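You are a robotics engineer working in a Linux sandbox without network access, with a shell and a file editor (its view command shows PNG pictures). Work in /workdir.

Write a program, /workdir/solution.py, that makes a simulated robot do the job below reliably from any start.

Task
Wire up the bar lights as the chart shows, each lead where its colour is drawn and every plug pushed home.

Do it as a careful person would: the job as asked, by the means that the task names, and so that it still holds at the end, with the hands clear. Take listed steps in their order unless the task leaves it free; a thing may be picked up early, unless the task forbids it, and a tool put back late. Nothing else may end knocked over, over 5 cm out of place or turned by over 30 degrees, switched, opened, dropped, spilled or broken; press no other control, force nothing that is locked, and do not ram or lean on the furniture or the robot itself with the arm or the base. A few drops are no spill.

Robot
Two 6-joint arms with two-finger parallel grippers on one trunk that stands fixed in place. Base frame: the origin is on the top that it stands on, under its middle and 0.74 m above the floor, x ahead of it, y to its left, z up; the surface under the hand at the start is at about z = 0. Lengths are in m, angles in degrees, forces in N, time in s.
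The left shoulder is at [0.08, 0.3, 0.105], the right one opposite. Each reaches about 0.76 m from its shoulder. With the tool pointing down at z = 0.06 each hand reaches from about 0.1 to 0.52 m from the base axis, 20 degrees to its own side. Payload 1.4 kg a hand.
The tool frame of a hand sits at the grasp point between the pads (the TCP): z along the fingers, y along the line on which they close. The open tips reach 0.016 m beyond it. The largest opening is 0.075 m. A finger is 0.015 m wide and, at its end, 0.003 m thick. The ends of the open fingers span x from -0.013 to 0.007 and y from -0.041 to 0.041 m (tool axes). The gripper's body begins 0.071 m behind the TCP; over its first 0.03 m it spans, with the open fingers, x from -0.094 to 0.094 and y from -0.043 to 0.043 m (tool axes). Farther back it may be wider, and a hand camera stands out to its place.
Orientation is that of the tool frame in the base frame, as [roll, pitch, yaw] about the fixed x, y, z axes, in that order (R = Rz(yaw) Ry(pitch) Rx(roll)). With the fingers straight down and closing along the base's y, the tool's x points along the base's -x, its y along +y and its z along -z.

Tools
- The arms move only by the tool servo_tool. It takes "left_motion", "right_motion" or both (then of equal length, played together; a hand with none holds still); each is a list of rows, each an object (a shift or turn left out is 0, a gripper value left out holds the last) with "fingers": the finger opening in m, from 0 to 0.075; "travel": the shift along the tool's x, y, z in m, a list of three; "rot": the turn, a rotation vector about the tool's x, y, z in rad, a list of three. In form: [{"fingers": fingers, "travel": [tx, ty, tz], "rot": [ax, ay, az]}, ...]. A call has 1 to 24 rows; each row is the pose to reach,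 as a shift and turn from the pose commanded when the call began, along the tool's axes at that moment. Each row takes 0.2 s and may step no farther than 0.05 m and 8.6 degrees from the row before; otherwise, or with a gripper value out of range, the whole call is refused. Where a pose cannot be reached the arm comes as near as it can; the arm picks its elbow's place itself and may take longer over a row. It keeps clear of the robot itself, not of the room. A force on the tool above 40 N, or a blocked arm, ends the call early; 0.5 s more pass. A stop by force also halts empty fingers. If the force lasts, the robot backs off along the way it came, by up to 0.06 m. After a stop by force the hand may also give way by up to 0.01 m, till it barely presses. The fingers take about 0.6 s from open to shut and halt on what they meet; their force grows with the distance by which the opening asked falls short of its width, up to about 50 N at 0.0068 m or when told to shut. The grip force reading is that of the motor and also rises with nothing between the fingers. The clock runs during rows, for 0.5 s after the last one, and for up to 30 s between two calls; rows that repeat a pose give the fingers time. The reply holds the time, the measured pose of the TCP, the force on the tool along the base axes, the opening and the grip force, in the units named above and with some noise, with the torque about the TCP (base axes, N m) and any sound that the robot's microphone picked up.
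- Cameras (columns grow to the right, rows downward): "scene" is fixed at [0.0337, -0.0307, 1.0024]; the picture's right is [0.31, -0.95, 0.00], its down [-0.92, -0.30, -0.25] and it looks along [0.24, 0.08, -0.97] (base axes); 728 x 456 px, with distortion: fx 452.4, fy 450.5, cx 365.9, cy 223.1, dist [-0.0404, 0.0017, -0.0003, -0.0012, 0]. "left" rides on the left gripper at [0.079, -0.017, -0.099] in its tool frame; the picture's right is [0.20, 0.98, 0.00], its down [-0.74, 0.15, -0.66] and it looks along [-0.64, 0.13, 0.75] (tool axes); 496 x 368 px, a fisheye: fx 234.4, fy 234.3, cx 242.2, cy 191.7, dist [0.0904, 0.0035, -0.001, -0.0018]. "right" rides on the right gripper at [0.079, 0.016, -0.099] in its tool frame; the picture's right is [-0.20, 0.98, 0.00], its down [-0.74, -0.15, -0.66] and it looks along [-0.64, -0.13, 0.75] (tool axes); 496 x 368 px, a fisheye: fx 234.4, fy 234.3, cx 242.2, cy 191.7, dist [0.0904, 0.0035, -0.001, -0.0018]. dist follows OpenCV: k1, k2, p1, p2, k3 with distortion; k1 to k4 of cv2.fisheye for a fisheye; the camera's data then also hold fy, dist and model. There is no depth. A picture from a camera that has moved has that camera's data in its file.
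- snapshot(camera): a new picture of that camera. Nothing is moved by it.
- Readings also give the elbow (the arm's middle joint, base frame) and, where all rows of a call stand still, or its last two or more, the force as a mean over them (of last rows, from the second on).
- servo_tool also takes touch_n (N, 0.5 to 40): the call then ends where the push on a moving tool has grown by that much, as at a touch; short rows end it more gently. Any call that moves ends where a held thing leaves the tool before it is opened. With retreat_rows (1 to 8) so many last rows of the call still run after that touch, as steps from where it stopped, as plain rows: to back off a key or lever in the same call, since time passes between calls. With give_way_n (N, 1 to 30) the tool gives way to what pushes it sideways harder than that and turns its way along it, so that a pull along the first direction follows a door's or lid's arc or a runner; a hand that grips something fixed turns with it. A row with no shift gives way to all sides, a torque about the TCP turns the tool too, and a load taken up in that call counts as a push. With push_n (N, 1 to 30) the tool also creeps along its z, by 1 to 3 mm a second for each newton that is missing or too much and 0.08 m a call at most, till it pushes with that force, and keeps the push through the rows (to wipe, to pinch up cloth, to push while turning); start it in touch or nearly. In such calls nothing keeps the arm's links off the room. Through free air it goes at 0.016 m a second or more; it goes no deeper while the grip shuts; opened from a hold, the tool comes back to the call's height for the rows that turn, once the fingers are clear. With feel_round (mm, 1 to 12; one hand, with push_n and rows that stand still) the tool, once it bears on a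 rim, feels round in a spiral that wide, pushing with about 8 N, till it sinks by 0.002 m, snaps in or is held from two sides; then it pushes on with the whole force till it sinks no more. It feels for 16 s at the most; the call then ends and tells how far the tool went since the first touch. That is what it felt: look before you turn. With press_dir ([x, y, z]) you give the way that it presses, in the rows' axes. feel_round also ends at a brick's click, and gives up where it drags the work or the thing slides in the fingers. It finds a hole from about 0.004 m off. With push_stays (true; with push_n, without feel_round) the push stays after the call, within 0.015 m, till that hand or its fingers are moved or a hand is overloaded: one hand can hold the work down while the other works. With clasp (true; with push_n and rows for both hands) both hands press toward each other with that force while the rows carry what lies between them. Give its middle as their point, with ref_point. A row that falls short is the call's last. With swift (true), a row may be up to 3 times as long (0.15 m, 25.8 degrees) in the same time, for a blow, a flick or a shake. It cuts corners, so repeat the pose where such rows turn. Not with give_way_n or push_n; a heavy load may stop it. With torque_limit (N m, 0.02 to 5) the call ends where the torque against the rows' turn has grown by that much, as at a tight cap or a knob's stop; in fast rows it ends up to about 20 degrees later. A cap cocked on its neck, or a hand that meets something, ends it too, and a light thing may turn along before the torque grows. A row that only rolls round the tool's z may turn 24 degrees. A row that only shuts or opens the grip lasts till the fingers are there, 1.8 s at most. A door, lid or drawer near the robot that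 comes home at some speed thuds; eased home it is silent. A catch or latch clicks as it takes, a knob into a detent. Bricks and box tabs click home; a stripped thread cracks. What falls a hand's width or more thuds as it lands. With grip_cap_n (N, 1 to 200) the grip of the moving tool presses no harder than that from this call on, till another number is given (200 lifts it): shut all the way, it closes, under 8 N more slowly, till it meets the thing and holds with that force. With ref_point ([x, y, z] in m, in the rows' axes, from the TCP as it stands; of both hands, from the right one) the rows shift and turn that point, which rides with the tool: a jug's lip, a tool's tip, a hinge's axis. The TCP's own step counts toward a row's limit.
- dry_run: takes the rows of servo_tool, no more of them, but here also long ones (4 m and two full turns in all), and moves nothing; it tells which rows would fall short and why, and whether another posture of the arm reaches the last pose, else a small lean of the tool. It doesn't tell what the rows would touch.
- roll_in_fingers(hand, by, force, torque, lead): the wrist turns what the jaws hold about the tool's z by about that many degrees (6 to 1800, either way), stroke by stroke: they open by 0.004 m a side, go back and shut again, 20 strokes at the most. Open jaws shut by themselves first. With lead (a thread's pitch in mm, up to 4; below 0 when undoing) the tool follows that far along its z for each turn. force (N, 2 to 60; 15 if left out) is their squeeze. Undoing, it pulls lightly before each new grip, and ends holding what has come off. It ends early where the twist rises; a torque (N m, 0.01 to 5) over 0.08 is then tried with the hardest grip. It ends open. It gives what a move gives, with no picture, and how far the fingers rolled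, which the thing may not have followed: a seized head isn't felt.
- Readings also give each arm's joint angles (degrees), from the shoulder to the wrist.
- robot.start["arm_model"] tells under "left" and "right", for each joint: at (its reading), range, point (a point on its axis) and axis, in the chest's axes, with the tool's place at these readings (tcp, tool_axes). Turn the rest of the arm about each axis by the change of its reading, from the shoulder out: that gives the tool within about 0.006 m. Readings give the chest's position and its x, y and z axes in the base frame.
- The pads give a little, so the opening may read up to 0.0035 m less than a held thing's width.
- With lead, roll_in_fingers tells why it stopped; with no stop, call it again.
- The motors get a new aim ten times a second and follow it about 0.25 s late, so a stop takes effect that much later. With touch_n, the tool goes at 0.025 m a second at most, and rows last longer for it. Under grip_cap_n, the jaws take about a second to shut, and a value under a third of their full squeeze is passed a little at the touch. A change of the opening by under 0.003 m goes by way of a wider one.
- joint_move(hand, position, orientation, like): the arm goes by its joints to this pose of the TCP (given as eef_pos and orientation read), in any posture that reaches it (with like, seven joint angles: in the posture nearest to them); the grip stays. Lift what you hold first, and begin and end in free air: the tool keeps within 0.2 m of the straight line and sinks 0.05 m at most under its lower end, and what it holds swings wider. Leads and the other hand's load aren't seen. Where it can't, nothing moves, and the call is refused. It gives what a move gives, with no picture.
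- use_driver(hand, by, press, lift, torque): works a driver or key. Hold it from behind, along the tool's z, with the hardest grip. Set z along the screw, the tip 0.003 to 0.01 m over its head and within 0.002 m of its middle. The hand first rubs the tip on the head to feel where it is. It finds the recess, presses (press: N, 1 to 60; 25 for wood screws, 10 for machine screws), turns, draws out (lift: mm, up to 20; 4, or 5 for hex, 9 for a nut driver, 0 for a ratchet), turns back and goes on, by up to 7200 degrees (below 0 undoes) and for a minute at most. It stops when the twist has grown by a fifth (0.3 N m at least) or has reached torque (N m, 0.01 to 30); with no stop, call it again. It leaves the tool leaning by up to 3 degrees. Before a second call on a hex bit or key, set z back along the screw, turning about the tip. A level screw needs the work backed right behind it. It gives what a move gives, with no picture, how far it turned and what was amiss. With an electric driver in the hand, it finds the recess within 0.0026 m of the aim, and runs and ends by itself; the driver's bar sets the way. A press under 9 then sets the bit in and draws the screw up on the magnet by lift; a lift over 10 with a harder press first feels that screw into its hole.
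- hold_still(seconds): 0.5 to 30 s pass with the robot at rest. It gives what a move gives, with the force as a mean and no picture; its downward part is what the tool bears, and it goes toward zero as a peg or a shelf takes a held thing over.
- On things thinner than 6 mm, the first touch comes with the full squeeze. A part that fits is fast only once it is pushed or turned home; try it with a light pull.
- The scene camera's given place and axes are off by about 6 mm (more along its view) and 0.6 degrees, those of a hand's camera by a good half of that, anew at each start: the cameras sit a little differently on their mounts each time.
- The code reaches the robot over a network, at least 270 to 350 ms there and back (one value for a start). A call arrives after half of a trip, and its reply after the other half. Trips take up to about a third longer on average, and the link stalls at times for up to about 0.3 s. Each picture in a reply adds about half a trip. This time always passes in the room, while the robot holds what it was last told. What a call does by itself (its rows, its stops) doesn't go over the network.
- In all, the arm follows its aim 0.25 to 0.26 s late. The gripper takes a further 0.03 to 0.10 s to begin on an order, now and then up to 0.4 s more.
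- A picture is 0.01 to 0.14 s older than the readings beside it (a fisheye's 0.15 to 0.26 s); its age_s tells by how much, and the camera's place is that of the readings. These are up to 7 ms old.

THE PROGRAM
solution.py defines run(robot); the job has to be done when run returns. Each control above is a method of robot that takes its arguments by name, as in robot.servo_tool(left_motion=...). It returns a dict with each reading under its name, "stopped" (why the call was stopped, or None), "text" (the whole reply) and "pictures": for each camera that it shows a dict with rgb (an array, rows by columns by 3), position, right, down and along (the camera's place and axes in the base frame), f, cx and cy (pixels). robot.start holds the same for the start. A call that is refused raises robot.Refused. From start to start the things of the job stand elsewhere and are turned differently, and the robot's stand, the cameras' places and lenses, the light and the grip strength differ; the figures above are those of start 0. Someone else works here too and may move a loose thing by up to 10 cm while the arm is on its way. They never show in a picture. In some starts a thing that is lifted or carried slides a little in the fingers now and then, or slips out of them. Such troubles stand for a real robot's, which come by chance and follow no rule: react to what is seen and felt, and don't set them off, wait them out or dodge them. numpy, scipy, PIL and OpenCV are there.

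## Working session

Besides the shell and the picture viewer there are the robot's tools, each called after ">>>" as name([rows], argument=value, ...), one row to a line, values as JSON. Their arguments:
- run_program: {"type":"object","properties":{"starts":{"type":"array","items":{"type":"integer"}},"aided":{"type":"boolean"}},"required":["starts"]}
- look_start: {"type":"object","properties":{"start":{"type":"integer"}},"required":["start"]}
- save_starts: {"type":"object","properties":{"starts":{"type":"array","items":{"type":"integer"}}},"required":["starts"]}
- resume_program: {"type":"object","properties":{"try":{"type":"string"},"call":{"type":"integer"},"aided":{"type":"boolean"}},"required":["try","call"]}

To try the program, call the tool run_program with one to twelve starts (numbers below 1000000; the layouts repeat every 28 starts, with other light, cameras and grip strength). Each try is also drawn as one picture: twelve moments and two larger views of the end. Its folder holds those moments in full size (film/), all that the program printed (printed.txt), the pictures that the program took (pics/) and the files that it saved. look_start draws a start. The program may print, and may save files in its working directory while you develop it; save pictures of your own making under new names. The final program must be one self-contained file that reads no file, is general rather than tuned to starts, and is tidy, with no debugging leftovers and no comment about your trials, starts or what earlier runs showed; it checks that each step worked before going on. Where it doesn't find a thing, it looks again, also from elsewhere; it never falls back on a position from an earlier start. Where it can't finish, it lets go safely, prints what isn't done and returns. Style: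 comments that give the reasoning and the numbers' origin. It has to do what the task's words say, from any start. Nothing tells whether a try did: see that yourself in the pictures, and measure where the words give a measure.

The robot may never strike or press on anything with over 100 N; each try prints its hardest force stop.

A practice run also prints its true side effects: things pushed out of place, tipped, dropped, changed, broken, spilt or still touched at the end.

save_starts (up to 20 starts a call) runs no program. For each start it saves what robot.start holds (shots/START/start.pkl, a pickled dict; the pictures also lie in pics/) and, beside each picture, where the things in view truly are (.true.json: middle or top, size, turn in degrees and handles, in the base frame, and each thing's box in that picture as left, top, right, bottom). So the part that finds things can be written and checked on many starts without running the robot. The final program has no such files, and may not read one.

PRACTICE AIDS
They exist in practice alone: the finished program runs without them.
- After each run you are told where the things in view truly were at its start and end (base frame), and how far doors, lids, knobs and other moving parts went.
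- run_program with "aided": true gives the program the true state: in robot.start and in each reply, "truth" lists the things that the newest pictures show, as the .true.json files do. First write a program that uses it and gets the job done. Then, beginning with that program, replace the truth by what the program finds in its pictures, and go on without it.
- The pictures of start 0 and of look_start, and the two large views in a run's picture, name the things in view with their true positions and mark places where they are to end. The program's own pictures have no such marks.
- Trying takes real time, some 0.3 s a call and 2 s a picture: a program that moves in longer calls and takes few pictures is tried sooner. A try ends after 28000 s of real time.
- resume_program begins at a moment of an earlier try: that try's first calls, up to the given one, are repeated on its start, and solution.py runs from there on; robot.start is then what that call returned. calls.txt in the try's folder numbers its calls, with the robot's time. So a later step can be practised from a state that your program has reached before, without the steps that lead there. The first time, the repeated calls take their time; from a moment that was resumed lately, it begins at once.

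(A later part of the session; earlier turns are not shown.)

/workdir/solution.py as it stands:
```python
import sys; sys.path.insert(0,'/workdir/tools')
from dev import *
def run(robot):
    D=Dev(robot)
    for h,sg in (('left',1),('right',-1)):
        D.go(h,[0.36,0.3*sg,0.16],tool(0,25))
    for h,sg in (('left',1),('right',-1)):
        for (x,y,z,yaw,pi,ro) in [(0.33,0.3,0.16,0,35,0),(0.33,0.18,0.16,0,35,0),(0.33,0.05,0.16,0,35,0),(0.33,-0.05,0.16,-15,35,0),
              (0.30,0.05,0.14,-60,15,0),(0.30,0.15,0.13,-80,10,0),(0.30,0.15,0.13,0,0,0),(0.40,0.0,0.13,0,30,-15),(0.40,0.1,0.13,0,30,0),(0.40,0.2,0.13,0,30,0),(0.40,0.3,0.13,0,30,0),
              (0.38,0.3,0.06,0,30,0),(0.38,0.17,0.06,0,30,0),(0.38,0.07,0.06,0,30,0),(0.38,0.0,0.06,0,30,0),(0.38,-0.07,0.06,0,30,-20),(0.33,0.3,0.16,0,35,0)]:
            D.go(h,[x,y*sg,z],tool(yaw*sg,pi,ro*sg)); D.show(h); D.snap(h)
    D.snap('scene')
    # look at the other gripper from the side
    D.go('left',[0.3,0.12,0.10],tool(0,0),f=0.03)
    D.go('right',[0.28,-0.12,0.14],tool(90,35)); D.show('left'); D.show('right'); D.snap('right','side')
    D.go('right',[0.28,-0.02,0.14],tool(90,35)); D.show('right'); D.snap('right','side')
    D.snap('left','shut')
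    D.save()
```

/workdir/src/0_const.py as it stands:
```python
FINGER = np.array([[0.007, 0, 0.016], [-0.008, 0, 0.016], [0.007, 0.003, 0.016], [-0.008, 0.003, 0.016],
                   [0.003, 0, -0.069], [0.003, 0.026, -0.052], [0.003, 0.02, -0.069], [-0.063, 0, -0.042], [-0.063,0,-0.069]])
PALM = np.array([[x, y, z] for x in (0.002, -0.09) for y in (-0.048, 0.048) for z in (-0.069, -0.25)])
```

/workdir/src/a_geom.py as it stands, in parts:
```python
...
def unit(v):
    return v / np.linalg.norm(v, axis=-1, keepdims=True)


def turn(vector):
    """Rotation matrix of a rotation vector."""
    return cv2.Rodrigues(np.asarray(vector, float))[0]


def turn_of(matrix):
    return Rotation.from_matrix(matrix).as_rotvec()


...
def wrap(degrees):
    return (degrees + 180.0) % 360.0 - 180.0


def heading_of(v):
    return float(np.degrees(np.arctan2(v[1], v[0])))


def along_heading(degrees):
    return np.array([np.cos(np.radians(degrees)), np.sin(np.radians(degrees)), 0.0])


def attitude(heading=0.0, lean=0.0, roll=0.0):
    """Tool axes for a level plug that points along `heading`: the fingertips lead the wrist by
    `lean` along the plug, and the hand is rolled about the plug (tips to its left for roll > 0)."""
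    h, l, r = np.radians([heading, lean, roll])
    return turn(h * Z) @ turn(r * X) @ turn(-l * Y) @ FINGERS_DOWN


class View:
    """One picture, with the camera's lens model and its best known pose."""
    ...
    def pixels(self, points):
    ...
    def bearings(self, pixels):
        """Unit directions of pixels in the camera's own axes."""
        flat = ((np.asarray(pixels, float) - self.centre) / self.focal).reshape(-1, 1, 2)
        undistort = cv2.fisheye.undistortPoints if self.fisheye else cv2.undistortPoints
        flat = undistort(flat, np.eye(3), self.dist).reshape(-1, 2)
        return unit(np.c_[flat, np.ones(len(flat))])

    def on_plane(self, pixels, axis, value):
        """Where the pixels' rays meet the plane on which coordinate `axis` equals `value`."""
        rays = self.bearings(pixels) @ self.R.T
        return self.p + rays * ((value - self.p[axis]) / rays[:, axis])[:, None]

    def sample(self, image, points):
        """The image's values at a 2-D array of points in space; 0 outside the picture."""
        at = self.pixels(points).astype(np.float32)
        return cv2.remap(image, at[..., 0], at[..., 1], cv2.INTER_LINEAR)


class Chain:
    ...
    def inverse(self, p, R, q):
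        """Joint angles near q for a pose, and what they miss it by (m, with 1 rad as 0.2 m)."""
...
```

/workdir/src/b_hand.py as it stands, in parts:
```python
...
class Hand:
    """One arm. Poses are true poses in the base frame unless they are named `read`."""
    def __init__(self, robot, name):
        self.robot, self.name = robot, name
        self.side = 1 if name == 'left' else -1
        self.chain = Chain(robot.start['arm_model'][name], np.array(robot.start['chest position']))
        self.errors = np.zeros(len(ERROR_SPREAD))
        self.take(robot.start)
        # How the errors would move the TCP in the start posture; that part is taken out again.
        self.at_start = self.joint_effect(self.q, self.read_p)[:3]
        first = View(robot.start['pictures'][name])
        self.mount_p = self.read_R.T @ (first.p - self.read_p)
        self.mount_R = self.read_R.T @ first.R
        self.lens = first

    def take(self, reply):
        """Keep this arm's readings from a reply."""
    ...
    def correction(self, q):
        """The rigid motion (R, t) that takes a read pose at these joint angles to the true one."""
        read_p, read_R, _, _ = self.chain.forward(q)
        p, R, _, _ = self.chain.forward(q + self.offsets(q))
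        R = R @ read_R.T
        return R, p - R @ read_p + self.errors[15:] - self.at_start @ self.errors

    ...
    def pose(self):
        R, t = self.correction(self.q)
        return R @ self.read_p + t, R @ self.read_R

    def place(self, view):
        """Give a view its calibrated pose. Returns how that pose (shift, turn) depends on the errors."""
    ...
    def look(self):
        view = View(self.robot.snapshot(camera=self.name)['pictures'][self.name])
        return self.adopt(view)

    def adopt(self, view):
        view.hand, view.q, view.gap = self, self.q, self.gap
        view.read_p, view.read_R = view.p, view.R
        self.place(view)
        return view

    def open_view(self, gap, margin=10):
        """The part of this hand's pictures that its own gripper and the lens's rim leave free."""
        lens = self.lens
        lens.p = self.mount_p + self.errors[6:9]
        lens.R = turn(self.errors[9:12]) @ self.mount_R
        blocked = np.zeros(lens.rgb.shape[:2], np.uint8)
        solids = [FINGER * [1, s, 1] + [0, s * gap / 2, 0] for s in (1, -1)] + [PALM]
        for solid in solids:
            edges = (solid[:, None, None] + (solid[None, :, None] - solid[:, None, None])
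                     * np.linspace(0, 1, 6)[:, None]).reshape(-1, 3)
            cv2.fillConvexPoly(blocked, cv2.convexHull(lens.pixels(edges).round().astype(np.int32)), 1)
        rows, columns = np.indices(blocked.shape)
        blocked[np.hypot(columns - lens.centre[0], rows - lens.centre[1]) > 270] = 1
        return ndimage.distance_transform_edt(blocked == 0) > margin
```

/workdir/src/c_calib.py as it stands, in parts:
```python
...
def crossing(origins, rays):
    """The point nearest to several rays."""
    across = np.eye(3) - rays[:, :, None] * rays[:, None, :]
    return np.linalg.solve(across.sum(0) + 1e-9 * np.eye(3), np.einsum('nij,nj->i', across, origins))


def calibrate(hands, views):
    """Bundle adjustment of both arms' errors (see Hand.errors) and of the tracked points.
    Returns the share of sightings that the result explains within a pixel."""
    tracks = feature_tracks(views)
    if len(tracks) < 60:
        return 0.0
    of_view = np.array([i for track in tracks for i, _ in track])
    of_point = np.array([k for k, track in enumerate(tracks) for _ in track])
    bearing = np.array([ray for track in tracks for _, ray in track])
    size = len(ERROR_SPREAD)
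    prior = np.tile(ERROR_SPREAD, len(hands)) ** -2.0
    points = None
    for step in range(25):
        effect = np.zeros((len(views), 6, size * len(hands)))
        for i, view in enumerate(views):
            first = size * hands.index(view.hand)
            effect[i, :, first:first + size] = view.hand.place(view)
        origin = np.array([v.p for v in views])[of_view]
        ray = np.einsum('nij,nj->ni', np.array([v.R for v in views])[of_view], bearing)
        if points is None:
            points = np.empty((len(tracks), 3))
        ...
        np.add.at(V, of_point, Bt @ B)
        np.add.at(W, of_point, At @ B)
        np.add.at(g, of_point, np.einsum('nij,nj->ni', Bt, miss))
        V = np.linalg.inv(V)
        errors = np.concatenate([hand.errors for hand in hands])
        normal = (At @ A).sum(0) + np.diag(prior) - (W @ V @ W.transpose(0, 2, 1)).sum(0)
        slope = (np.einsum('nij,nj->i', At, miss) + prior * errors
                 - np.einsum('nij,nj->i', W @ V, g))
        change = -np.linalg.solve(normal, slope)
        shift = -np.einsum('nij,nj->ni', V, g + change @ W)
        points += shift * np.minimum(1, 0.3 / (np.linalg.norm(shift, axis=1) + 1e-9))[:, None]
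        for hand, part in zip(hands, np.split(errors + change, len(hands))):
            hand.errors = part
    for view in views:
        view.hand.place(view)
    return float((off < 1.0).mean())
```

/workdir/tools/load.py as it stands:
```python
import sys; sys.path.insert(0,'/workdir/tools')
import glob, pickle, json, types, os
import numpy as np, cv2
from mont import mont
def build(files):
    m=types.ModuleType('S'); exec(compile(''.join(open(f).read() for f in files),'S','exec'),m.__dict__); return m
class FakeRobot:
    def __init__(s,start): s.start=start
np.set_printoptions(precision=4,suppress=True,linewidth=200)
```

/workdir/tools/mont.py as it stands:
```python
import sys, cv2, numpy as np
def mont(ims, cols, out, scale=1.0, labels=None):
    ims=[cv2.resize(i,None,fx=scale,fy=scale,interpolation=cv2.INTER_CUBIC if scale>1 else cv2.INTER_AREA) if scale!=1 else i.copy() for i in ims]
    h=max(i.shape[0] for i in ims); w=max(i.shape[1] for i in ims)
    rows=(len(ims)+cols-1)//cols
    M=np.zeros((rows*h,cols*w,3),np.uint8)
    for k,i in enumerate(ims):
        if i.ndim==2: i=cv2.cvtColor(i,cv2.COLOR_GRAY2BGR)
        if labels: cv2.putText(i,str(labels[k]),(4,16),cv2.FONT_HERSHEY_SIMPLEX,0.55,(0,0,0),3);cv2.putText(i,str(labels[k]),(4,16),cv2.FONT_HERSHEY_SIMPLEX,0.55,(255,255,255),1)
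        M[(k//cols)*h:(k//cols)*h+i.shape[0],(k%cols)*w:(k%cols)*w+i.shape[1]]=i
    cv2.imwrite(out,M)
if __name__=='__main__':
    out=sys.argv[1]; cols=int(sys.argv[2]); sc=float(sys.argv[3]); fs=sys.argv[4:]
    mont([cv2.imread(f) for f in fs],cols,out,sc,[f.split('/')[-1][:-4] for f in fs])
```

```bash
cd /workdir; python3 - <<'E'
s=open('src/c_calib.py').read()
s=s.replace('''def calibrate(hands, views):''','''def fingertip_rays(hand, views):
    """The fingertips' places on the tool, each with its bearing in the hand's camera. In the mean of
    several pictures the room blurs away and the dark fingers stay."""
    mean = np.mean([v.rgb[..., 0] for v in views if v.hand is hand], axis=0).astype(np.float32)
    found, zoom = [], 4
    for side in (1, -1):
        tip = FINGERTIP + side * (hand.gap / 2 + 0.0015) * Y
        left, top = hand.mounted_lens().pixels(tip).round().astype(int) - 26
        patch = cv2.resize(mean[top:top + 52, left:left + 52], None, fx=zoom, fy=zoom,
                           interpolation=cv2.INTER_CUBIC)
        level = (np.percentile(patch[-8 * zoom:], 10) + np.median(patch[:20 * zoom])) / 2
        parts, _ = ndimage.label(patch < level)
        rows, columns = np.nonzero(parts == np.bincount(parts[-1], parts[-1] > 0).argmax())
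        # A finger is a narrow wedge that enters the patch from below and ends within it.
        if rows.min() > 0 and len(rows) < 0.3 * patch.size:
            end = np.array([columns[rows < rows.min() + 2 * zoom].mean() + 0.5, rows.min()])
            found.append((tip, hand.lens.bearings(end / zoom - 0.5 + [left, top])[0]))
    return found


def calibrate(hands, views):''')
s=s.replace("""    points = None
""","""    fingertips = [fingertip_rays(hand, views) for hand in hands]
    points = None
""")
s=s.replace("""        change = -np.linalg.solve(normal, slope)
""","""        for k, hand in enumerate(hands):
            # The fingertips tie the camera to the tool, and count as much as 400 other sightings.
            lens, mount, gain = hand.mounted_lens(), slice(size * k + 6, size * k + 12), 20 * views[0].focal[0]
            for tip, tip_bearing in fingertips[k]:
                to_tip, tip_ray = unit(tip - lens.p), lens.R @ tip_bearing
                across = (np.eye(3) - np.outer(to_tip, to_tip)) / np.linalg.norm(tip - lens.p)
                J = gain * np.hstack([-across, np.cross(np.eye(3), tip_ray)])
                normal[mount, mount] += J.T @ J
                slope[mount] += J.T @ (gain * (to_tip - tip_ray))
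        change = -np.linalg.solve(normal, slope)
""")
open('src/c_calib.py','w').write(s)
s=open('src/b_hand.py').read()
s=s.replace('''    def open_view(self, gap, margin=10):''','''    def mounted_lens(self):
        """This hand's camera with its calibrated pose in the tool's axes."""
        self.lens.p = self.mount_p + self.errors[6:9]
        self.lens.R = turn(self.errors[9:12]) @ self.mount_R
        return self.lens

    def open_view(self, gap, margin=10):''')
s=s.replace('''        lens = self.lens
        lens.p = self.mount_p + self.errors[6:9]
        lens.R = turn(self.errors[9:12]) @ self.mount_R
''','''        lens = self.mounted_lens()
''')
open('src/b_hand.py','w').write(s)
E
echo "FINGERTIP = np.array([0.0062, 0.0, 0.016])" >> src/0_const.py
cat > /tmp/c.py <<'E'
import sys; sys.path.insert(0,'/workdir/tools')
from load import *; import time
from scipy import ndimage
S=build(['src/a_geom.py','src/0_const.py','src/b_hand.py','src/c_calib.py'])
def masks(rgb):
    r,g,b=np.moveaxis(rgb.astype(float)+8,-1,0)
    return dict(red=(r>1.9*g)&(r>1.9*b),green=(g>1.25*r)&(g>1.15*b),blue=(b>1.5*r)&(b>1.2*g),yellow=(g>2*b)&(r>2*b)&(g>0.65*r))
for run in ('005_start0','005_start1'):
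  D=pickle.load(open(f'runs/{run}/log.pkl','rb')); L=D['log'][:34]
  for sub in ([0,2,4,6,7,11,15],range(17)):
    rb=FakeRobot(D['start']); H=[S.Hand(rb,'left'),S.Hand(rb,'right')]
    V=[]
    for i,l in enumerate(L):
        h=H[l['cam']=='right']; h.take(l['read']); V.append(h.adopt(S.View(l['pic'])))
    t=time.time(); print(run,S.calibrate(H,[v for i,v in enumerate(V) if i%17 in sub]),time.time()-t)
    for h in H: print('  ',np.degrees(h.errors[:6]).round(2),(h.errors[6:9]*1000).round(1),np.degrees(h.errors[9:12]).round(2),h.errors[12:].round(4))
    if len(sub)==17: pickle.dump([h.errors for h in H],open(f'/tmp/err_{run}.pkl','wb'))
    for v in V: v.hand.place(v)
    tr=[t for t in json.load(open(f'shots/{run[-1]}/pics/000_scene.true.json'))['things'] if 'plug' in t['name']]
    Ms=[masks(v.rgb) for v in V]; est=np.array([t['centre'] for t in tr]); tru=est.copy()
    for it in range(2):
      for k,t in enumerate(tr):
        Ps=[];Ds=[]
        for v,M in zip(V,Ms):
            uv=v.pixels(est[k]); d=np.linalg.norm(est[k]-v.p)
            if not(25<uv[0]<470 and 20<uv[1]<170) or d>0.3: continue
            s=234/d; core=ndimage.distance_transform_edt(M[t['name'].split()[0]])>0.0035*s
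            lab,n=ndimage.label(core)
            if n==0: continue
            cs=np.array(ndimage.center_of_mass(core,lab,range(1,n+1)))[:,::-1]; dd=np.linalg.norm(cs-uv,axis=1)/s
            if dd.min()<(0.015 if it==0 else 0.003): Ps.append(v.p); Ds.append(v.bearings(cs[dd.argmin()])[0]@v.R.T)
        if len(Ps)>=2: est[k]=S.crossing(np.array(Ps),np.array(Ds))
    print(((est-tru)*1000).T.round(1))
E
python3 /tmp/c.py
```

```text
005_start0 0.8625792811839323 3.511404275894165
   [-0.35  0.43 -0.1  -3.11 -0.26  1.97] [-0.  -1.6 -2.9] [ 0.15 -0.   -0.37] [0.021  0.0398 0.0254 0.0003 0.0017 0.0001]
   [ 0.17 -0.05 -0.2  -4.85  0.87  1.41] [-6.8  1.6  4.8] [ 0.32  0.29 -0.25] [ 0.0206  0.0409  0.0333 -0.0003 -0.0017 -0.0001]
[[ 0.7  1.4 -0.2 -0.3  0.5  2.1  2.   1. ]
 [-1.3 -1.4  3.6  4.2  4.1  5.4 -2.2 -1.7]
 [ 0.9 -0.4  0.9  0.1 -0.4 -2.6  4.5  3.5]]
005_start0 0.8286696121747669 16.538893699645996
   [ 0.04  0.3  -0.32 -2.59 -0.22  2.46] [ 0.1 -1.5 -2.8] [ 0.11 -0.08 -0.24] [ 0.0199  0.0406  0.0365  0.0003 -0.      0.0002]
   [ 0.58 -0.38  0.19 -4.6   0.99  1.84] [-6.5  1.3  4.6] [ 0.24  0.25 -0.28] [ 0.0206  0.0342  0.0317 -0.0004  0.     -0.0002]
[[-0.6 -0.2 -2.1 -1.6 -0.6  0.4  0.  -0.8]
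 [-1.8 -1.7  3.1  3.9  3.9  4.8 -2.7 -2.4]
 [-0.3 -0.8 -0.6 -0.9 -1.1 -2.7  3.6  2.6]]
005_start1 0.8590425531914894 2.667876720428467
   [-0.56  0.59 -0.05  3.79 -0.64  0.44] [-7.4 -1.3  8.1] [-0.1  -0.09  0.22] [ 0.0236  0.0191  0.017  -0.0002  0.002  -0.0003]
   [-0.9   0.75  0.18 -0.75 -2.31 -3.38] [-0.1 -1.9  2.5] [ 0.16 -0.16  0.15] [ 0.0286  0.0222  0.0218  0.0002 -0.002   0.0003]
[[-1.1  0.1  0.9  2.   2.8 -1.   0.  -2.1]
 [-4.1 -4.9  3.6  2.9  2.7  2.6  0.  -3. ]
 [ 0.2 -1.1 -0.1 -0.2  1.2  0.6  0.   2.7]]
005_start1 0.8306805074971165 12.659343242645264
   [-0.22 -0.44  0.88  3.83 -0.63  0.64] [-7.3 -2.   8.4] [-0.32 -0.17  0.11] [ 0.0326  0.0084  0.0175 -0.0003 -0.0002 -0.0003]
   [-0.62  0.28  0.14 -0.28 -2.26 -3.1 ] [ 0.2 -1.8  2.5] [ 0.19 -0.25  0.17] [0.031  0.0192 0.0249 0.0003 0.0002 0.0003]
[[-2.1 -1.5  0.5  1.5  2.3 -1.4  0.  -2.5]
 [-2.5 -3.8  4.5  3.8  3.4  3.4  0.  -2.2]
 [ 0.3 -0.4 -0.8 -0.9  0.5 -0.   0.   2. ]]
```

```bash
cd /workdir; cat >> tools/load.py <<'E'
def views005(S,run):
    D=pickle.load(open(f'runs/{run}/log.pkl','rb')); L=D['log'][:34]; E=pickle.load(open(f'/tmp/err_{run}.pkl','rb'))
    rb=FakeRobot(D['start']); H=[S.Hand(rb,'left'),S.Hand(rb,'right')]; V=[]
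    for h,e in zip(H,E): h.errors=e
    for l in L:
        h=H[l['cam']=='right']; h.take(l['read']); V.append(h.adopt(S.View(l['pic'])))
    return H,V
def grid(im,res,step,o=(0,0),col=(0,255,255)):
    im=im.copy()
    for k in range(-60,60):
        u=int(round((o[0]+k*step)/res)); v=int(round((o[1]+k*step)/res))
        if 0<=u<im.shape[1]: im[::4,u]=col if k else (0,0,255)
        if 0<=v<im.shape[0]: im[v,::4]=col if k else (0,0,255)
    return im
E
cat > /tmp/f.py <<'E'
import sys; sys.path.insert(0,'/workdir/tools')
from load import *
S=build(['src/a_geom.py','src/0_const.py','src/b_hand.py','src/c_calib.py'])
H,V=views005(S,'005_start0')
ims=[]
for vi,c,hd in ((12,[0.368,0.132,0.0065],-103),(14,[0.356,-0.028,0.0065],117),(5,[0.283,0.022,0.0065],-78),(21,[0.283,0.022,0.0065],-78)):
    v=V[vi]; c=np.array(c); a=S.along_heading(hd); n=S.unit(np.cross(a,c-v.p)); res=0.0001
    A,B=np.meshgrid(np.arange(-0.04,0.04,res),np.arange(-0.015,0.015,res))
    ims.append(grid(v.sample(v.rgb,c+A[...,None]*a+B[...,None]*n)[...,::-1],res,0.005,(0.04,0.015)))
mont(ims,2,'/tmp/p.png')
rows=[]
for run,xs in (('005_start0',0.452),('005_start1',0.452)):
  H,V=views005(S,run)
  for vi in (2,19):
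    v=V[vi]; res=0.0005
    A,B=np.meshgrid(np.arange(0.4,-0.4,-res)-(0.1 if run[-1]=='1' else 0),np.arange(0.09,-0.01,-res))
    rows.append(grid(v.sample(v.rgb,np.stack([A*0+xs,A,B],-1))[...,::-1],res,0.02,(0.4,0.09)))
cv2.imwrite('v/a.png',np.vstack([cv2.imread('/tmp/p.png')]+[r[:,:1600] for r in rows]))
E
python3 /tmp/f.py
```

```text
(no output)
```

View /workdir/v/a.png

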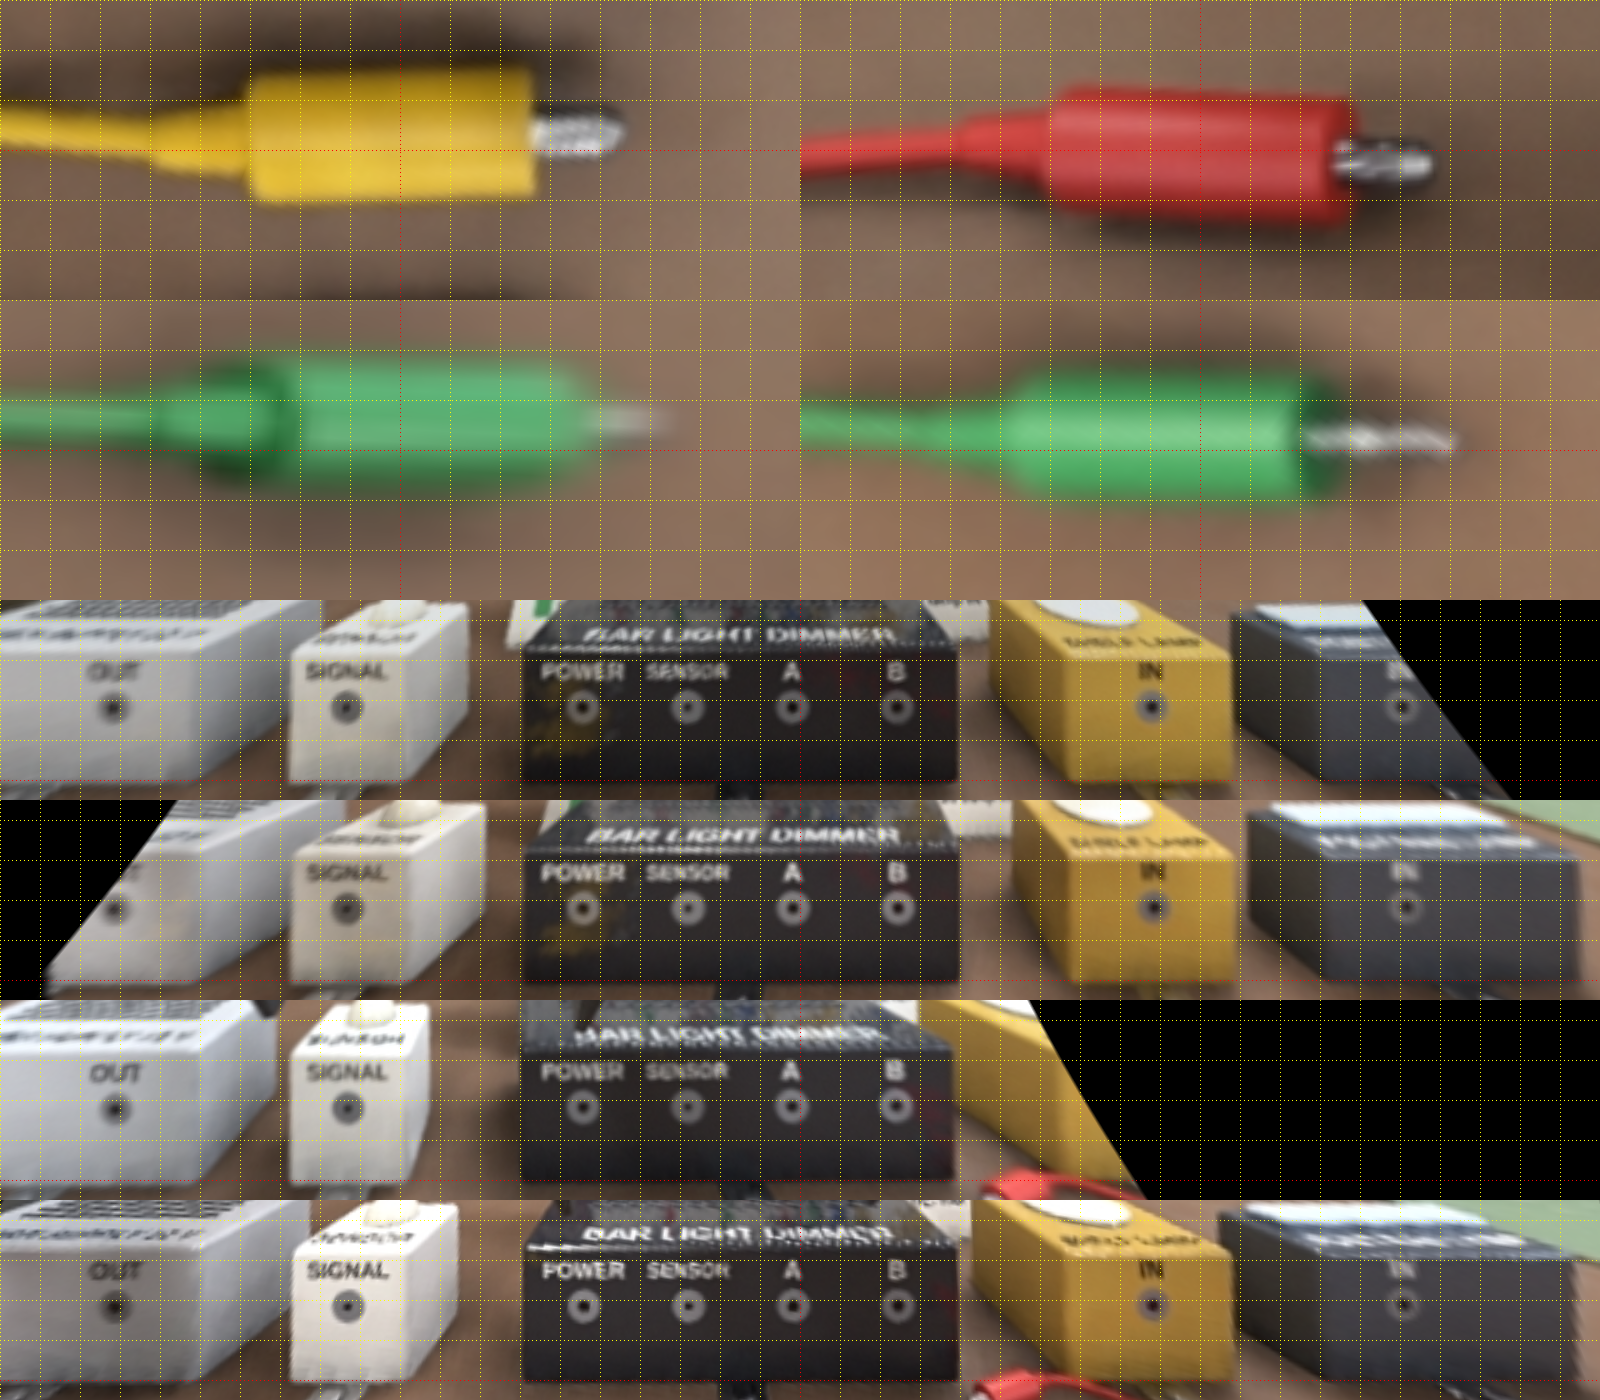

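```bash
cd /workdir; cat >> src/0_const.py <<'E'
BODY_LENGTH, BODY_RADIUS = 0.028, 0.0065
BOOT_LENGTH = 0.010
SOCKET_HEIGHT = 0.036
DEVICE_HEIGHT = 0.065
COLOURS = ('red', 'green', 'blue', 'yellow')
E
cat > src/d_vision.py <<'E'

# ------------------------------------------------------------------ seeing sockets

def free_part(view):
    """1 where the view shows the room, 0 where it shows its own gripper."""
    if not hasattr(view, 'free'):
        view.free = view.hand.open_view(view.gap, 3).astype(np.float32)
    return view.free


def upright_grid(x, ys, zs):
    return np.stack(np.broadcast_arrays(x, ys[None, :], zs[:, None]), -1)


def ring_map(view, x, ys, zs):
    """How much each place of an upright plane looks like a socket (0 to 1): a dark hole in an even
    grey ring of 16 mm on an even face, which may be lighter or darker than the ring."""
    grid, step = upright_grid(x, ys, zs), abs(ys[1] - ys[0])
    image = np.log(view.sample(view.rgb.astype(np.float32), grid) + 25)
    half = int(0.0112 / step)
    radius = np.hypot(*np.mgrid[-half:half + 1, -half:half + 1]) * step
    means, scatter = [], 0.004                                   # the floor stands for the grain
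    for inner, outer in ((-1, 0.002), (0.004, 0.007), (0.009, 0.011)):
        zone = ((radius > inner) & (radius <= outer)).astype(np.float32)
        zone /= zone.sum()
        means.append(cv2.filter2D(image, -1, zone))
        if inner > 0:
            scatter = scatter + (cv2.filter2D(image**2, -1, zone) - means[-1] ** 2).mean(-1)
    hole, ring, face = means
    contrast = np.maximum((ring - hole).mean(-1), 0) * np.sqrt(((ring - face) ** 2).mean(-1))
    seen = cv2.erode(view.sample(free_part(view), grid), np.ones(radius.shape, np.uint8)) > 0.9
    return contrast / (contrast + scatter) * seen


def ring_ray(view, socket, reach=0.005):
    """The ray from a camera to the socket near a given place, or None where it shows none."""
    offsets = np.arange(-reach - 0.012, reach + 0.012, 0.0004)
    score = ring_map(view, socket[0], socket[1] + offsets, socket[2] + offsets)
    score *= np.hypot(offsets[None, :], offsets[:, None]) < reach
    if score.max() < 0.55:
        return None
    row, column = ndimage.center_of_mass(np.maximum(score - 0.85 * score.max(), 0))
    return unit(socket + [0, offsets[0] + 0.0004 * column, offsets[0] + 0.0004 * row] - view.p)


def faces_front(view, point):
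    """Whether a view is near and square enough to a device's front to make out its socket."""
    way = point - view.p
    return np.linalg.norm(way) < 0.42 and unit(way)[0] > 0.55 and way @ view.R[:, 2] > 0


def find_sockets(views):
    """The eight sockets from left to right, or None. Every view votes along its rays for the depth
    of the devices' fronts; the best plane's peaks are then triangulated one by one."""
    ys, zs, middle = np.arange(0.6, -0.6, -0.001), np.arange(-0.02, 0.1, 0.001), 0.46
    maps = [ring_map(v, middle, ys, zs) ** 2 for v in views]
    best = None
    for x in np.arange(0.40, 0.54, 0.002):
        votes = np.zeros((len(zs), len(ys)), np.float32)
        for view, scores in zip(views, maps):
            k = (middle - view.p[0]) / (x - view.p[0])
            shift = [(1 - k) * (ys[0] - view.p[1]) * 1000, (1 - k) * (view.p[2] - zs[0]) * 1000]
            votes += cv2.warpAffine(scores, np.c_[k * np.eye(2), shift], votes.shape[::-1],
                                    flags=cv2.INTER_LINEAR | cv2.WARP_INVERSE_MAP)
        votes = cv2.GaussianBlur(votes, (0, 0), 1.0)
        level = np.sort(votes, 1)[:, -40:].sum(1).argmax()      # the sockets are all at one height
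        line = votes[max(level - 4, 0):level + 5].max(0)
        peaks = np.flatnonzero(line == ndimage.maximum_filter1d(line, 61))
        peaks = np.sort(peaks[np.argsort(-line[peaks])[:8]])
        if best is None or line[peaks].sum() > best[0]:
            best = line[peaks].sum(), [np.array([x, ys[i], zs[level]]) for i in peaks]
    sockets = []
    for guess in best[1]:
        sights = [(v.p, ring_ray(v, guess, 0.007)) for v in views if faces_front(v, guess)]
        sights = [s for s in sights if s[1] is not None]
        if len(sights) < 2:
            return None
        # A ray square to the front, through the guess, holds the depth where the views are alike.
        origins, rays = map(np.array, zip(*sights))
        hits = origins + rays * ((guess[0] - origins[:, 0]) / rays[:, 0])[:, None]
        wide = np.linalg.norm(rays - rays.mean(0), axis=1).max() > 0.15
        sockets.append(crossing(origins, rays) if wide else hits.mean(0))
    sockets = np.array(sockets)
    dimmer = -np.diff(sockets[2:6, 1])                           # the dimmer's four are evenly spaced
    return sockets if len(sockets) == 8 and np.ptp(dimmer) < 0.004 else None


# ------------------------------------------------------------------ seeing plugs

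def colour_map(view, colour):
    """How surely each pixel has a lead's colour (0 to 1), from its ratios of red and blue to green.
    The limits lie about midway between the leads and the brown table or the grey things."""
    maps = view.__dict__.setdefault('colour_maps', {})
    if colour not in maps:
        r, g, b = np.moveaxis(np.log(view.rgb.astype(np.float32) + 12), -1, 0)
        margin = {'red': np.minimum(r - g - 0.62, r - b - 0.62),
                  'green': np.minimum(g - r - 0.16, g - b - 0.1),
                  'blue': np.minimum(b - r - 0.36, b - g - 0.18),
                  'yellow': np.minimum(g - b - 0.5, 0.5 - (r - g))}[colour]
        maps[colour] = np.clip(0.5 + margin / 0.3, 0, 1)
    return maps[colour]


class Plug:
    """A plug's body: its middle and the way its pin points."""

    def __init__(self, colour, centre, axis, score=0.0):
        self.colour, self.centre, self.axis, self.score = colour, centre, axis, score

    @property
    def heading(self):
        return heading_of(self.axis)

    @property
    def front(self):
        return self.centre + self.axis * BODY_LENGTH / 2


def outline(eye, centre, axis):
    """Points on the silhouette of a plug's body as seen from `eye`, and their outward normals.
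    Takes arrays of plugs; the points run along the last axis but one."""
    sight = unit(centre - eye)
    across = unit(np.cross(axis, sight))
    onward = np.cross(sight, across)                             # the axis as it looks from the eye
    squash = np.abs((axis * sight).sum(-1, keepdims=True))       # the end faces look like ellipses
    points, normals = [], []
    for end in (1, -1):
        middle = centre + end * axis * BODY_LENGTH / 2
        rim = end * onward * squash + np.sign((axis * sight).sum(-1, keepdims=True)) * (
            -end * sight * np.sqrt(1 - squash**2))
        for angle in np.radians([-62, -42, -24, -8, 8, 24, 42, 62]):
            c, s = np.cos(angle), np.sin(angle)
            points.append(middle + BODY_RADIUS * (c * rim + s * across))
            normals.append(unit(end * c * onward + s * squash * across))
        for k in np.linspace(-0.42, 0.42, 7):
            points.append(centre + axis * k * BODY_LENGTH + end * BODY_RADIUS * across)
            normals.append(end * across)
    return np.stack(points, -2), np.stack(normals, -2)


def plug_scores(view, colour, centre, axis):
    """How well arrays of supposed plugs fit a view (up to 1), and how much of each it shows."""
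    colours, free = colour_map(view, colour), free_part(view)
    points, normals = outline(view.p, centre, axis)
    inside = view.sample(colours, points - 0.0018 * normals)
    outside = view.sample(colours, points + 0.0022 * normals)
    shown = view.sample(free, points)
    # Along the axis: the body and the boot behind it are coloured, the metal pin isn't.
    steps = np.array([-0.026, -0.022, -0.018, -0.009, 0.0, 0.009, 0.0205, 0.023])
    line = view.sample(colours, centre[:, None] + axis[:, None] * steps[:, None])
    edge = (inside * (1 - 0.7 * outside)).mean(1)
    return (0.6 * edge + 0.2 * line[:, 3:6].mean(1)
            + 0.2 * (line[:, :3].mean(1) - line[:, 6:].mean(1))), shown.mean(1)


def fit_outline(views, colour, pose_of, spread, reach=0.003):
    """Fit the body's outline to the coloured patch in the views. `pose_of` gives the middle and axis
    for some parameters, which start at 0 and are expected within `spread`. Returns the parameters and
    the share of the visible outline that ends on an edge."""
    spread = np.asarray(spread, float)
    params, share = np.zeros(len(spread)), 0.0
    for search in (reach, reach, 0.002, 0.0015, 0.0012, 0.0012):
        rows, misses, count = [], [], 0
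        for view in views:
            points, normals = outline(view.p, *pose_of(params))
            depth = np.linspace(-search - 0.001, search + 0.001, 33)
            probes = points[:, None] + normals[:, None] * depth[:, None]
            profile = view.sample(colour_map(view, colour), probes)
            usable = view.sample(free_part(view), probes)[:, 12:21].min(1) > 0.5
            fall = np.maximum(profile[:, :-1] - profile[:, 1:], 0) ** 2
            edge = fall @ (depth[:-1] + depth[1:]) / 2 / (fall.sum(1) + 1e-9)
            good = usable & (profile[:, :12].max(1) - profile[:, -12:].min(1) > 0.5)
            slopes = [((outline(view.p, *pose_of(params + d))[0] - points) * normals).sum(1) / d.sum()
                      for d in np.diag(spread * 0.01)]
            rows.append(np.array(slopes).T[good])
            misses.append(edge[good])
            count += usable.sum()
        J, miss = np.vstack(rows), np.concatenate(misses)
        weight = 1 / (0.0004**2 * (1 + (miss / (0.4 * search)) ** 2))
        params += np.linalg.solve(J.T * weight @ J + np.diag(spread**-2),
                                  J.T * weight @ miss - params * spread**-2)
        share = (np.abs(miss) < 0.0008).sum() / max(count, 8)
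    return params, share


def plugs_on_table(view, colour, front_x, near=None):
    """Plugs of one colour that lie on the table in this view, best first."""
    mask = colour_map(view, colour) * free_part(view) > 0.5
    thickness = ndimage.distance_transform_edt(mask)
    rows, columns = np.nonzero((thickness >= 2) & (thickness > 0.75 * ndimage.maximum_filter(thickness, 5)))
    if not len(rows):
        return []
    spots = view.on_plane(np.c_[columns, rows], 2, BODY_RADIUS)
    distance = np.linalg.norm(spots - view.p, axis=1)
    radius = thickness[rows, columns] * distance / view.focal[0]
    keep = ((spots - view.p) @ view.R[:, 2] > 0) & (distance < 0.5) & (spots[:, 0] < front_x + 0.06)
    keep &= (radius > 0.0036) & (radius < 0.016)                 # a cable is 2 mm in radius
    if near is not None:
        keep &= np.linalg.norm(spots - near, axis=1) < 0.04
    cells = np.unique(np.round(spots[keep] / 0.002), axis=0) * 0.002
    if not len(cells):
        return []
    cells = cells[::len(cells) // 600 + 1]
    cells[:, 2] = BODY_RADIUS
    headings = np.arange(0, 360, 15.0)
    centre = np.repeat(cells, len(headings), 0)
    axis = np.tile([along_heading(h) for h in headings], (len(cells), 1))
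    score, shown = plug_scores(view, colour, centre, axis)
    score[shown < 0.7] = 0
    plugs = []
    for _ in range(5):
        i = score.argmax()
        if score[i] < 0.55:
            break

        def pose_of(d, c=centre[i], h=heading_of(axis[i])):
            return c + [d[0], d[1], 0], along_heading(h + d[2])

        params, share = fit_outline([view], colour, pose_of, [0.005, 0.005, 15])
        c, a = pose_of(params)
        fit = plug_scores(view, colour, c[None], a[None])[0][0]
        if share > 0.45 and fit > 0.6 and all(np.linalg.norm(c - p.centre) > 0.01 for p in plugs):
            plugs.append(Plug(colour, c, a, float(fit)))
        offset = centre - centre[i]
        score[(np.abs(offset @ a) < 0.02) & (np.abs(offset @ np.cross(Z, a)) < 0.008)] = 0
    return sorted(plugs, key=lambda p: -p.score)

E
cat > /tmp/g.py <<'E'
import sys; sys.path.insert(0,'/workdir/tools')
from load import *; import time
S=build(['src/a_geom.py','src/0_const.py','src/b_hand.py','src/c_calib.py','src/d_vision.py'])
for run in ('005_start0','005_start1'):
  H,V=views005(S,run)
  for sub in ([0,2,4,6,7,11,15],range(17)):
    t=time.time(); s=S.find_sockets([v for i,v in enumerate(V) if i%17 in sub]); print(time.time()-t); print(None if s is None else s.T)
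  tr=[t for t in json.load(open(f'shots/{run[-1]}/pics/000_scene.true.json'))['things'] if 'plug' in t['name']]
  t=time.time(); res={}; bad=[]
  for i,v in enumerate(V):
    for c in S.COLOURS:
      for p in S.plugs_on_table(v,c,0.452):
        d=[np.linalg.norm(p.centre-np.array(x['centre']))+(c not in x['name']) for x in tr]; k=int(np.argmin(d))
        if d[k]<0.012: res.setdefault(k,[]).append(np.r_[p.centre[:2]*1000,p.heading,p.score])
        else: bad.append((i,c,p.centre[:2].round(3),round(p.score,2)))
  print((time.time()-t)/34)
  for k in sorted(res):
    a=np.array(res[k]); m=np.median(a,0); print(tr[k]['name'],len(a),m.round(1),a.std(0).round(1),'flips',(abs(S.wrap(a[:,2]-m[2]))>20).sum(), a[:,3].min().round(2))
  print(bad)
E
python3 /tmp/g.py
```

```text
3.5432965755462646
[[ 0.4484  0.4496  0.4509  0.4507  0.4507  0.4506  0.4499  0.4492]
 [ 0.3398  0.2253  0.1085  0.0559  0.0038 -0.0484 -0.1756 -0.3003]
 [ 0.0384  0.0375  0.0364  0.0366  0.037   0.0368  0.0373  0.0386]]
7.2811806201934814
[[ 0.4489  0.4493  0.4508  0.4512  0.4512  0.4512  0.4498  0.4493]
 [ 0.3399  0.2252  0.1083  0.056   0.0039 -0.0484 -0.1755 -0.3004]
 [ 0.0381  0.0377  0.0367  0.0366  0.0368  0.0367  0.0377  0.0386]]
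0.2181846814997056
red plug 9 [315.8 -52.  121.    0.9] [1.  0.7 0.4 0.1] flips 0 0.74
red plug 19 [355.1 -28.  121.2   0.9] [0.8 0.9 0.6 0.1] flips 0 0.69
green plug 4 [236.7  13.9 -76.7   0.9] [0.7 0.8 0.4 0. ] flips 0 0.92
green plug 6 [281.3  24.1 -76.9   0.9] [0.8 1.3 0.3 0. ] flips 0 0.85
yellow plug 12 [ 366.3  133.  -104.6    0.9] [1.5 2.3 1.5 0.1] flips 0 0.67
yellow plug 8 [ 410.9  122.1 -106.2    0.8] [1.9 2.2 3.  0.1] flips 0 0.62
blue plug 3 [182.5 -61.8  95.4   0.9] [0.8 4.1 0.3 0. ] flips 0 0.86
blue plug 4 [229.1 -54.4  95.2   0.9] [0.8 1.8 0.3 0. ] flips 0 0.81
[(17, 'yellow', array([ 0.452, -0.203]), 0.74), (21, 'yellow', array([ 0.449, -0.147]), 0.73), (23, 'yellow', array([ 0.45 , -0.149]), 0.73), (29, 'yellow', array([ 0.451, -0.148]), 0.76), (30, 'yellow', array([ 0.451, -0.147]), 0.75), (32, 'yellow', array([ 0.49 , -0.132]), 0.68)]
3.103600025177002
[[ 0.449   0.4507  0.4517  0.4518  0.4513  0.451   0.4506  0.4467]
 [ 0.241   0.1263  0.0085 -0.0439 -0.0961 -0.1484 -0.2759 -0.3993]
 [ 0.0373  0.0367  0.0369  0.0365  0.0368  0.0373  0.0382  0.0398]]
7.418398380279541
[[ 0.4499  0.4508  0.4516  0.4518  0.4514  0.451   0.4507  0.4501]
 [ 0.2411  0.1262  0.0086 -0.0437 -0.096  -0.1483 -0.2758 -0.4006]
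 [ 0.0371  0.037   0.0371  0.0369  0.0371  0.0375  0.0381  0.0382]]
0.19455731616300695
red plug 17 [ 394.  -209.1  108.2    0.9] [0.9 1.9 0.9 0.1] flips 0 0.61
red plug 22 [ 436.7 -194.5  108.7    0.9] [ 1.9  2.6 36.3  0.1] flips 1 0.66
green plug 4 [ 237.1   33.3 -123.     0.9] [1.4 0.9 0.2 0. ] flips 0 0.92
green plug 6 [ 275.    12.4 -123.3    0.9] [1.3 1.1 0.5 0. ] flips 0 0.87
yellow plug 2 [ 277.   -56.8 -112.2    0.8] [1.8 0.1 0.  0. ] flips 0 0.84
yellow plug 3 [ 294.4  -72.9 -101.2    0.9] [1.4 1.3 1.8 0.1] flips 0 0.68
blue plug 2 [ 200.1 -130.8   77.4    0.9] [1.5 3.  0.2 0. ] flips 0 0.89
blue plug 3 [ 244.2 -140.5   77.1    0.9] [1.3 2.1 0.  0. ] flips 0 0.87
[(18, 'yellow', array([ 0.455, -0.247]), 0.74), (22, 'yellow', array([ 0.508, -0.244]), 0.72), (28, 'yellow', array([ 0.451, -0.302]), 0.74)]
```

```bash
cd /workdir; cat >> src/b_hand.py <<'E'
    def to_read(self, p, R, q):
        """The read pose at which the tool truly is at (p, R), its joint angles, and the miss."""
        for _ in range(2):
            turn_by, shift = self.correction(q)
            read_p, read_R = turn_by.T @ (p - shift), turn_by.T @ R
            q, miss = self.chain.inverse(read_p, read_R, q)
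        return read_p, read_R, q, miss

    def send(self, rows, **options):
        """Play rows of (read position, read axes, opening) and keep track of the commanded pose."""
        motion = [{'travel': (self.aim_R.T @ (p - self.aim_p)).tolist(),
                   'rot': turn_of(self.aim_R.T @ R).tolist(), 'fingers': float(gap)} for p, R, gap in rows]
        reply = self.robot.servo_tool(**{f'{self.name}_motion': motion}, **options)
        self.take(reply)
        self.aim_p, self.aim_R, self.aim_gap = rows[-1]
        short = bool(reply['stopped']) or any('out of reach' in key for key in reply)
        if short or 'push_n' in options:
            self.aim_p, self.aim_R = self.read_p, self.read_R
        return not short

    def move(self, *poses, step=0.035, gap=None, **options):
        """Go through true poses in straight lines, `step` metres and at most 7 degrees a row."""
        gap = self.aim_gap if gap is None else gap
        rows, q, last_p, last_R = [], self.q, self.aim_p, self.aim_R
        for p, R in poses:
            p, R, q, _ = self.to_read(p, R, q)
            swing = turn_of(last_R.T @ R)
            count = int(max(np.linalg.norm(p - last_p) / step, np.degrees(np.linalg.norm(swing)) / 7)) + 1
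            rows += [(last_p + (p - last_p) * k / count, last_R @ turn(swing * k / count), gap)
                     for k in range(1, count + 1)]
            last_p, last_R = p, R
        return all(self.send(rows[k:k + 24], **options) for k in range(0, len(rows), 24))

    def fingers(self, gap, rows=1, **options):
        self.send([(self.aim_p, self.aim_R, gap)] * rows, **options)

E
sed -i 's/        self.lens = first/        self.lens = first\n        self.aim_p, self.aim_R, self.aim_gap = self.read_p, self.read_R, 0.075/' src/b_hand.py
cat > src/t_head.py <<'E'

import pickle, time
LOG=[]; TXT=open('log.txt','w',buffering=1)
np.set_printoptions(precision=4,suppress=True,linewidth=200)
def note(*a): print(*a,file=TXT)
def show(h,tag):
    r=h.reply; p,R=h.pose
    ex=[f'{a}: {b}' for a,b in r.items() if a not in('text','truth','pictures','t') and b is not None and not a.startswith(('left_','right_','chest')) and 'allow a turn' not in a]
    note(f"{tag:10s} t={r['t']} p={(p*1000).round(1)} lag={((h.aim_p-h.read_p)*1000).round(1)} {np.degrees(turn_of(h.aim_R@h.read_R.T)).round(1)} F={h.force} gap={h.gap} g={r[h.name+'_grip_force']}",ex or '')
def keep(v,tag):
    LOG.append(dict(tag=tag,hand=v.hand.name,**{k:x for k,x in v.__dict__.items() if k not in('hand','free','colour_maps')})); return v
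def truth(robot,name):
    return [(t['centre']) for t in robot.snapshot(camera='scene').get('truth',[]) if t['name']==name]
E
cat > src/t1.py <<'E'
LEAN=33
def grasp_pose(c,heading,lean,height,back=0.010):
    R=attitude(heading,lean); corner=c-along_heading(heading)*back; corner[2]=height
    return corner-R@FINGERTIP,R
def run(robot):
  try:
    H=[Hand(robot,'left'),Hand(robot,'right')]
    for h,e in zip(H,pickle.load(open('/tmp/err_005_start0.pkl','rb'))): h.errors=e
    h=H[0]
    h.move((np.array([0.33,0.25,0.14]),attitude(0,25)),(np.array([0.28,0.06,0.10]),attitude(-77,LEAN)),gap=0.035); show(h,'over')
    c=np.array([0.2813,0.0241,0.0065]); 
    h.move(grasp_pose(c,-77,LEAN,0.03)); show(h,'pre')
    v=keep(h.look(),'pre'); P=plugs_on_table(v,'green',0.45,c); note([(p.centre,p.heading,p.score) for p in P])
    c=P[0].centre; hd=P[0].heading
    for z in (0.008,0.004,0.002,0,-0.002,-0.004,-0.006,-0.008):
        h.move(grasp_pose(c,hd,LEAN,z),step=0.008); show(h,f'z{z}'); p,R=h.pose; note('     tip',(p+R@FINGERTIP)*1000)
    h.move(grasp_pose(c,hd,LEAN,-0.001)); show(h,'back'); keep(h.look(),'down')
    h.fingers(0); show(h,'shut'); v=keep(h.look(),'shut')
    p,R=h.pose; inp=R.T@(c-p); inp[1]=0; ina=R.T@along_heading(hd); ina[1]=0; ina=unit(ina)
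    def held(v,inp,ina):
        def pose_of(d): 
            a=turn(d[3]*Y)@turn(d[4]*Z)@ina
            return v.tool_p+v.tool_R@(inp+d[:3]),v.tool_R@a
        d,share=fit_outline([v],'green',pose_of,[0.002,0.001,0.002,0.08,0.02]); note('held',d[:3]*1000,np.degrees(d[3:]),share)
        c,a=pose_of(d); return v.tool_R.T@(c-v.tool_p),v.tool_R.T@a
    held(v,inp,ina)
    h.move((p+[0,0,0.05],R),step=0.015); show(h,'lift'); v=keep(h.look(),'lift'); inp,ina=held(v,inp,ina)
    S=np.array([0.4508,0.056,0.0366]); pin=0.014
    R=attitude(0,LEAN)
    def at(d): return S-[d,0,0]-R@(inp+ina*(0.014+pin)),R
    h.move((at(0.03)[0]+[0,0,0.025],R),step=0.02); show(h,'front'); v=keep(h.look(),'front'); inp,ina=held(v,inp,ina); note('axis',R@ina)
    r=ring_ray(v,S); note('ring',None if r is None else v.p+r*(S[0]-v.p[0])/r[0])
    h.move(at(0.006),step=0.01); show(h,'near')
    for k in range(6):
        p,Rr=h.pose; e=at(0.006)[0]+R@(inp+ina*0.028)-(p+Rr@(inp+ina*0.028)); note('  err',e*1000)
        h.send([(h.aim_p+e,h.aim_R,0)]); show(h,'fix')
    keep(h.look(),'near')
    for k in range(14):
        h.send([(h.aim_p+[0.002,0,0],h.aim_R,0)]); show(h,'push'); p,Rr=h.pose; note('      tip-S',(p+Rr@(inp+ina*0.028)-S)*1000)
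    v=keep(h.look(),'in'); held(v,inp,ina); note(truth(robot,'green plug'))
    h.aim_p,h.aim_R=h.read_p,h.read_R
    h.fingers(0.03); show(h,'open'); keep(h.look(),'open')
    p,R=h.pose; h.move((p+[-0.01,0,0.06],R),(np.array([0.38,0.056,0.12]),attitude(0,5)),gap=0.03); h.fingers(0.075); keep(h.look(),'end'); note(truth(robot,'green plug'))
  finally:
    pickle.dump(LOG,open('log.pkl','wb'))
E
cat src/a_geom.py src/0_const.py src/b_hand.py src/c_calib.py src/d_vision.py src/t_head.py src/t1.py > solution.py
```

```text
(no output)
```

>>> run_program(starts=[0], aided=true)

```text
start 0: the program ran to its end; ended at 58 s after 49 calls; force stops 0; side effects: none; picture: runs/006_start0/film.png
truly, at the start (base frame, m): red lead middle [0.38, -0.183, 0.002]; red plug middle [0.317, -0.052, 0.007], turned -176.0 degrees; red plug middle [0.356, -0.028, 0.007], turned 95.0 degrees; green lead middle [0.226, 0.167, 0.002]; green plug middle [0.238, 0.012, 0.007], turned -180.0 degrees; green plug middle [0.283, 0.022, 0.007], turned 18.0 degrees; yellow lead middle [0.393, 0.276, 0.002]; yellow plug middle [0.368, 0.132, 0.007], turned 150.0 degrees; yellow plug middle [0.413, 0.12, 0.007], turned 112.0 degrees; blue lead middle [0.221, -0.208, 0.002]; blue plug middle [0.184, -0.058, 0.007], turned 177.0 degrees; blue plug middle [0.23, -0.054, 0.007], turned 12.0 degrees; wiring chart middle [0.678, 0.002, 0.133], turned -89.0 degrees
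truly, at the end (base frame, m): red lead middle [0.38, -0.183, 0.002]; red plug middle [0.317, -0.052, 0.007], turned -176.0 degrees; red plug middle [0.356, -0.028, 0.007], turned 95.0 degrees; green lead middle [0.227, 0.167, 0.002]; green plug middle [0.238, 0.012, 0.007], turned 178.0 degrees; green plug middle [0.289, 0.022, 0.007], turned 22.0 degrees; yellow lead middle [0.393, 0.276, 0.002]; yellow plug middle [0.368, 0.132, 0.007], turned 150.0 degrees; yellow plug middle [0.413, 0.12, 0.007], turned 112.0 degrees; blue lead middle [0.221, -0.208, 0.002]; blue plug middle [0.184, -0.058, 0.007], turned 177.0 degrees; blue plug middle [0.23, -0.054, 0.007], turned 12.0 degrees; wiring chart middle [0.678, 0.002, 0.133], turned -89.0 degrees
```

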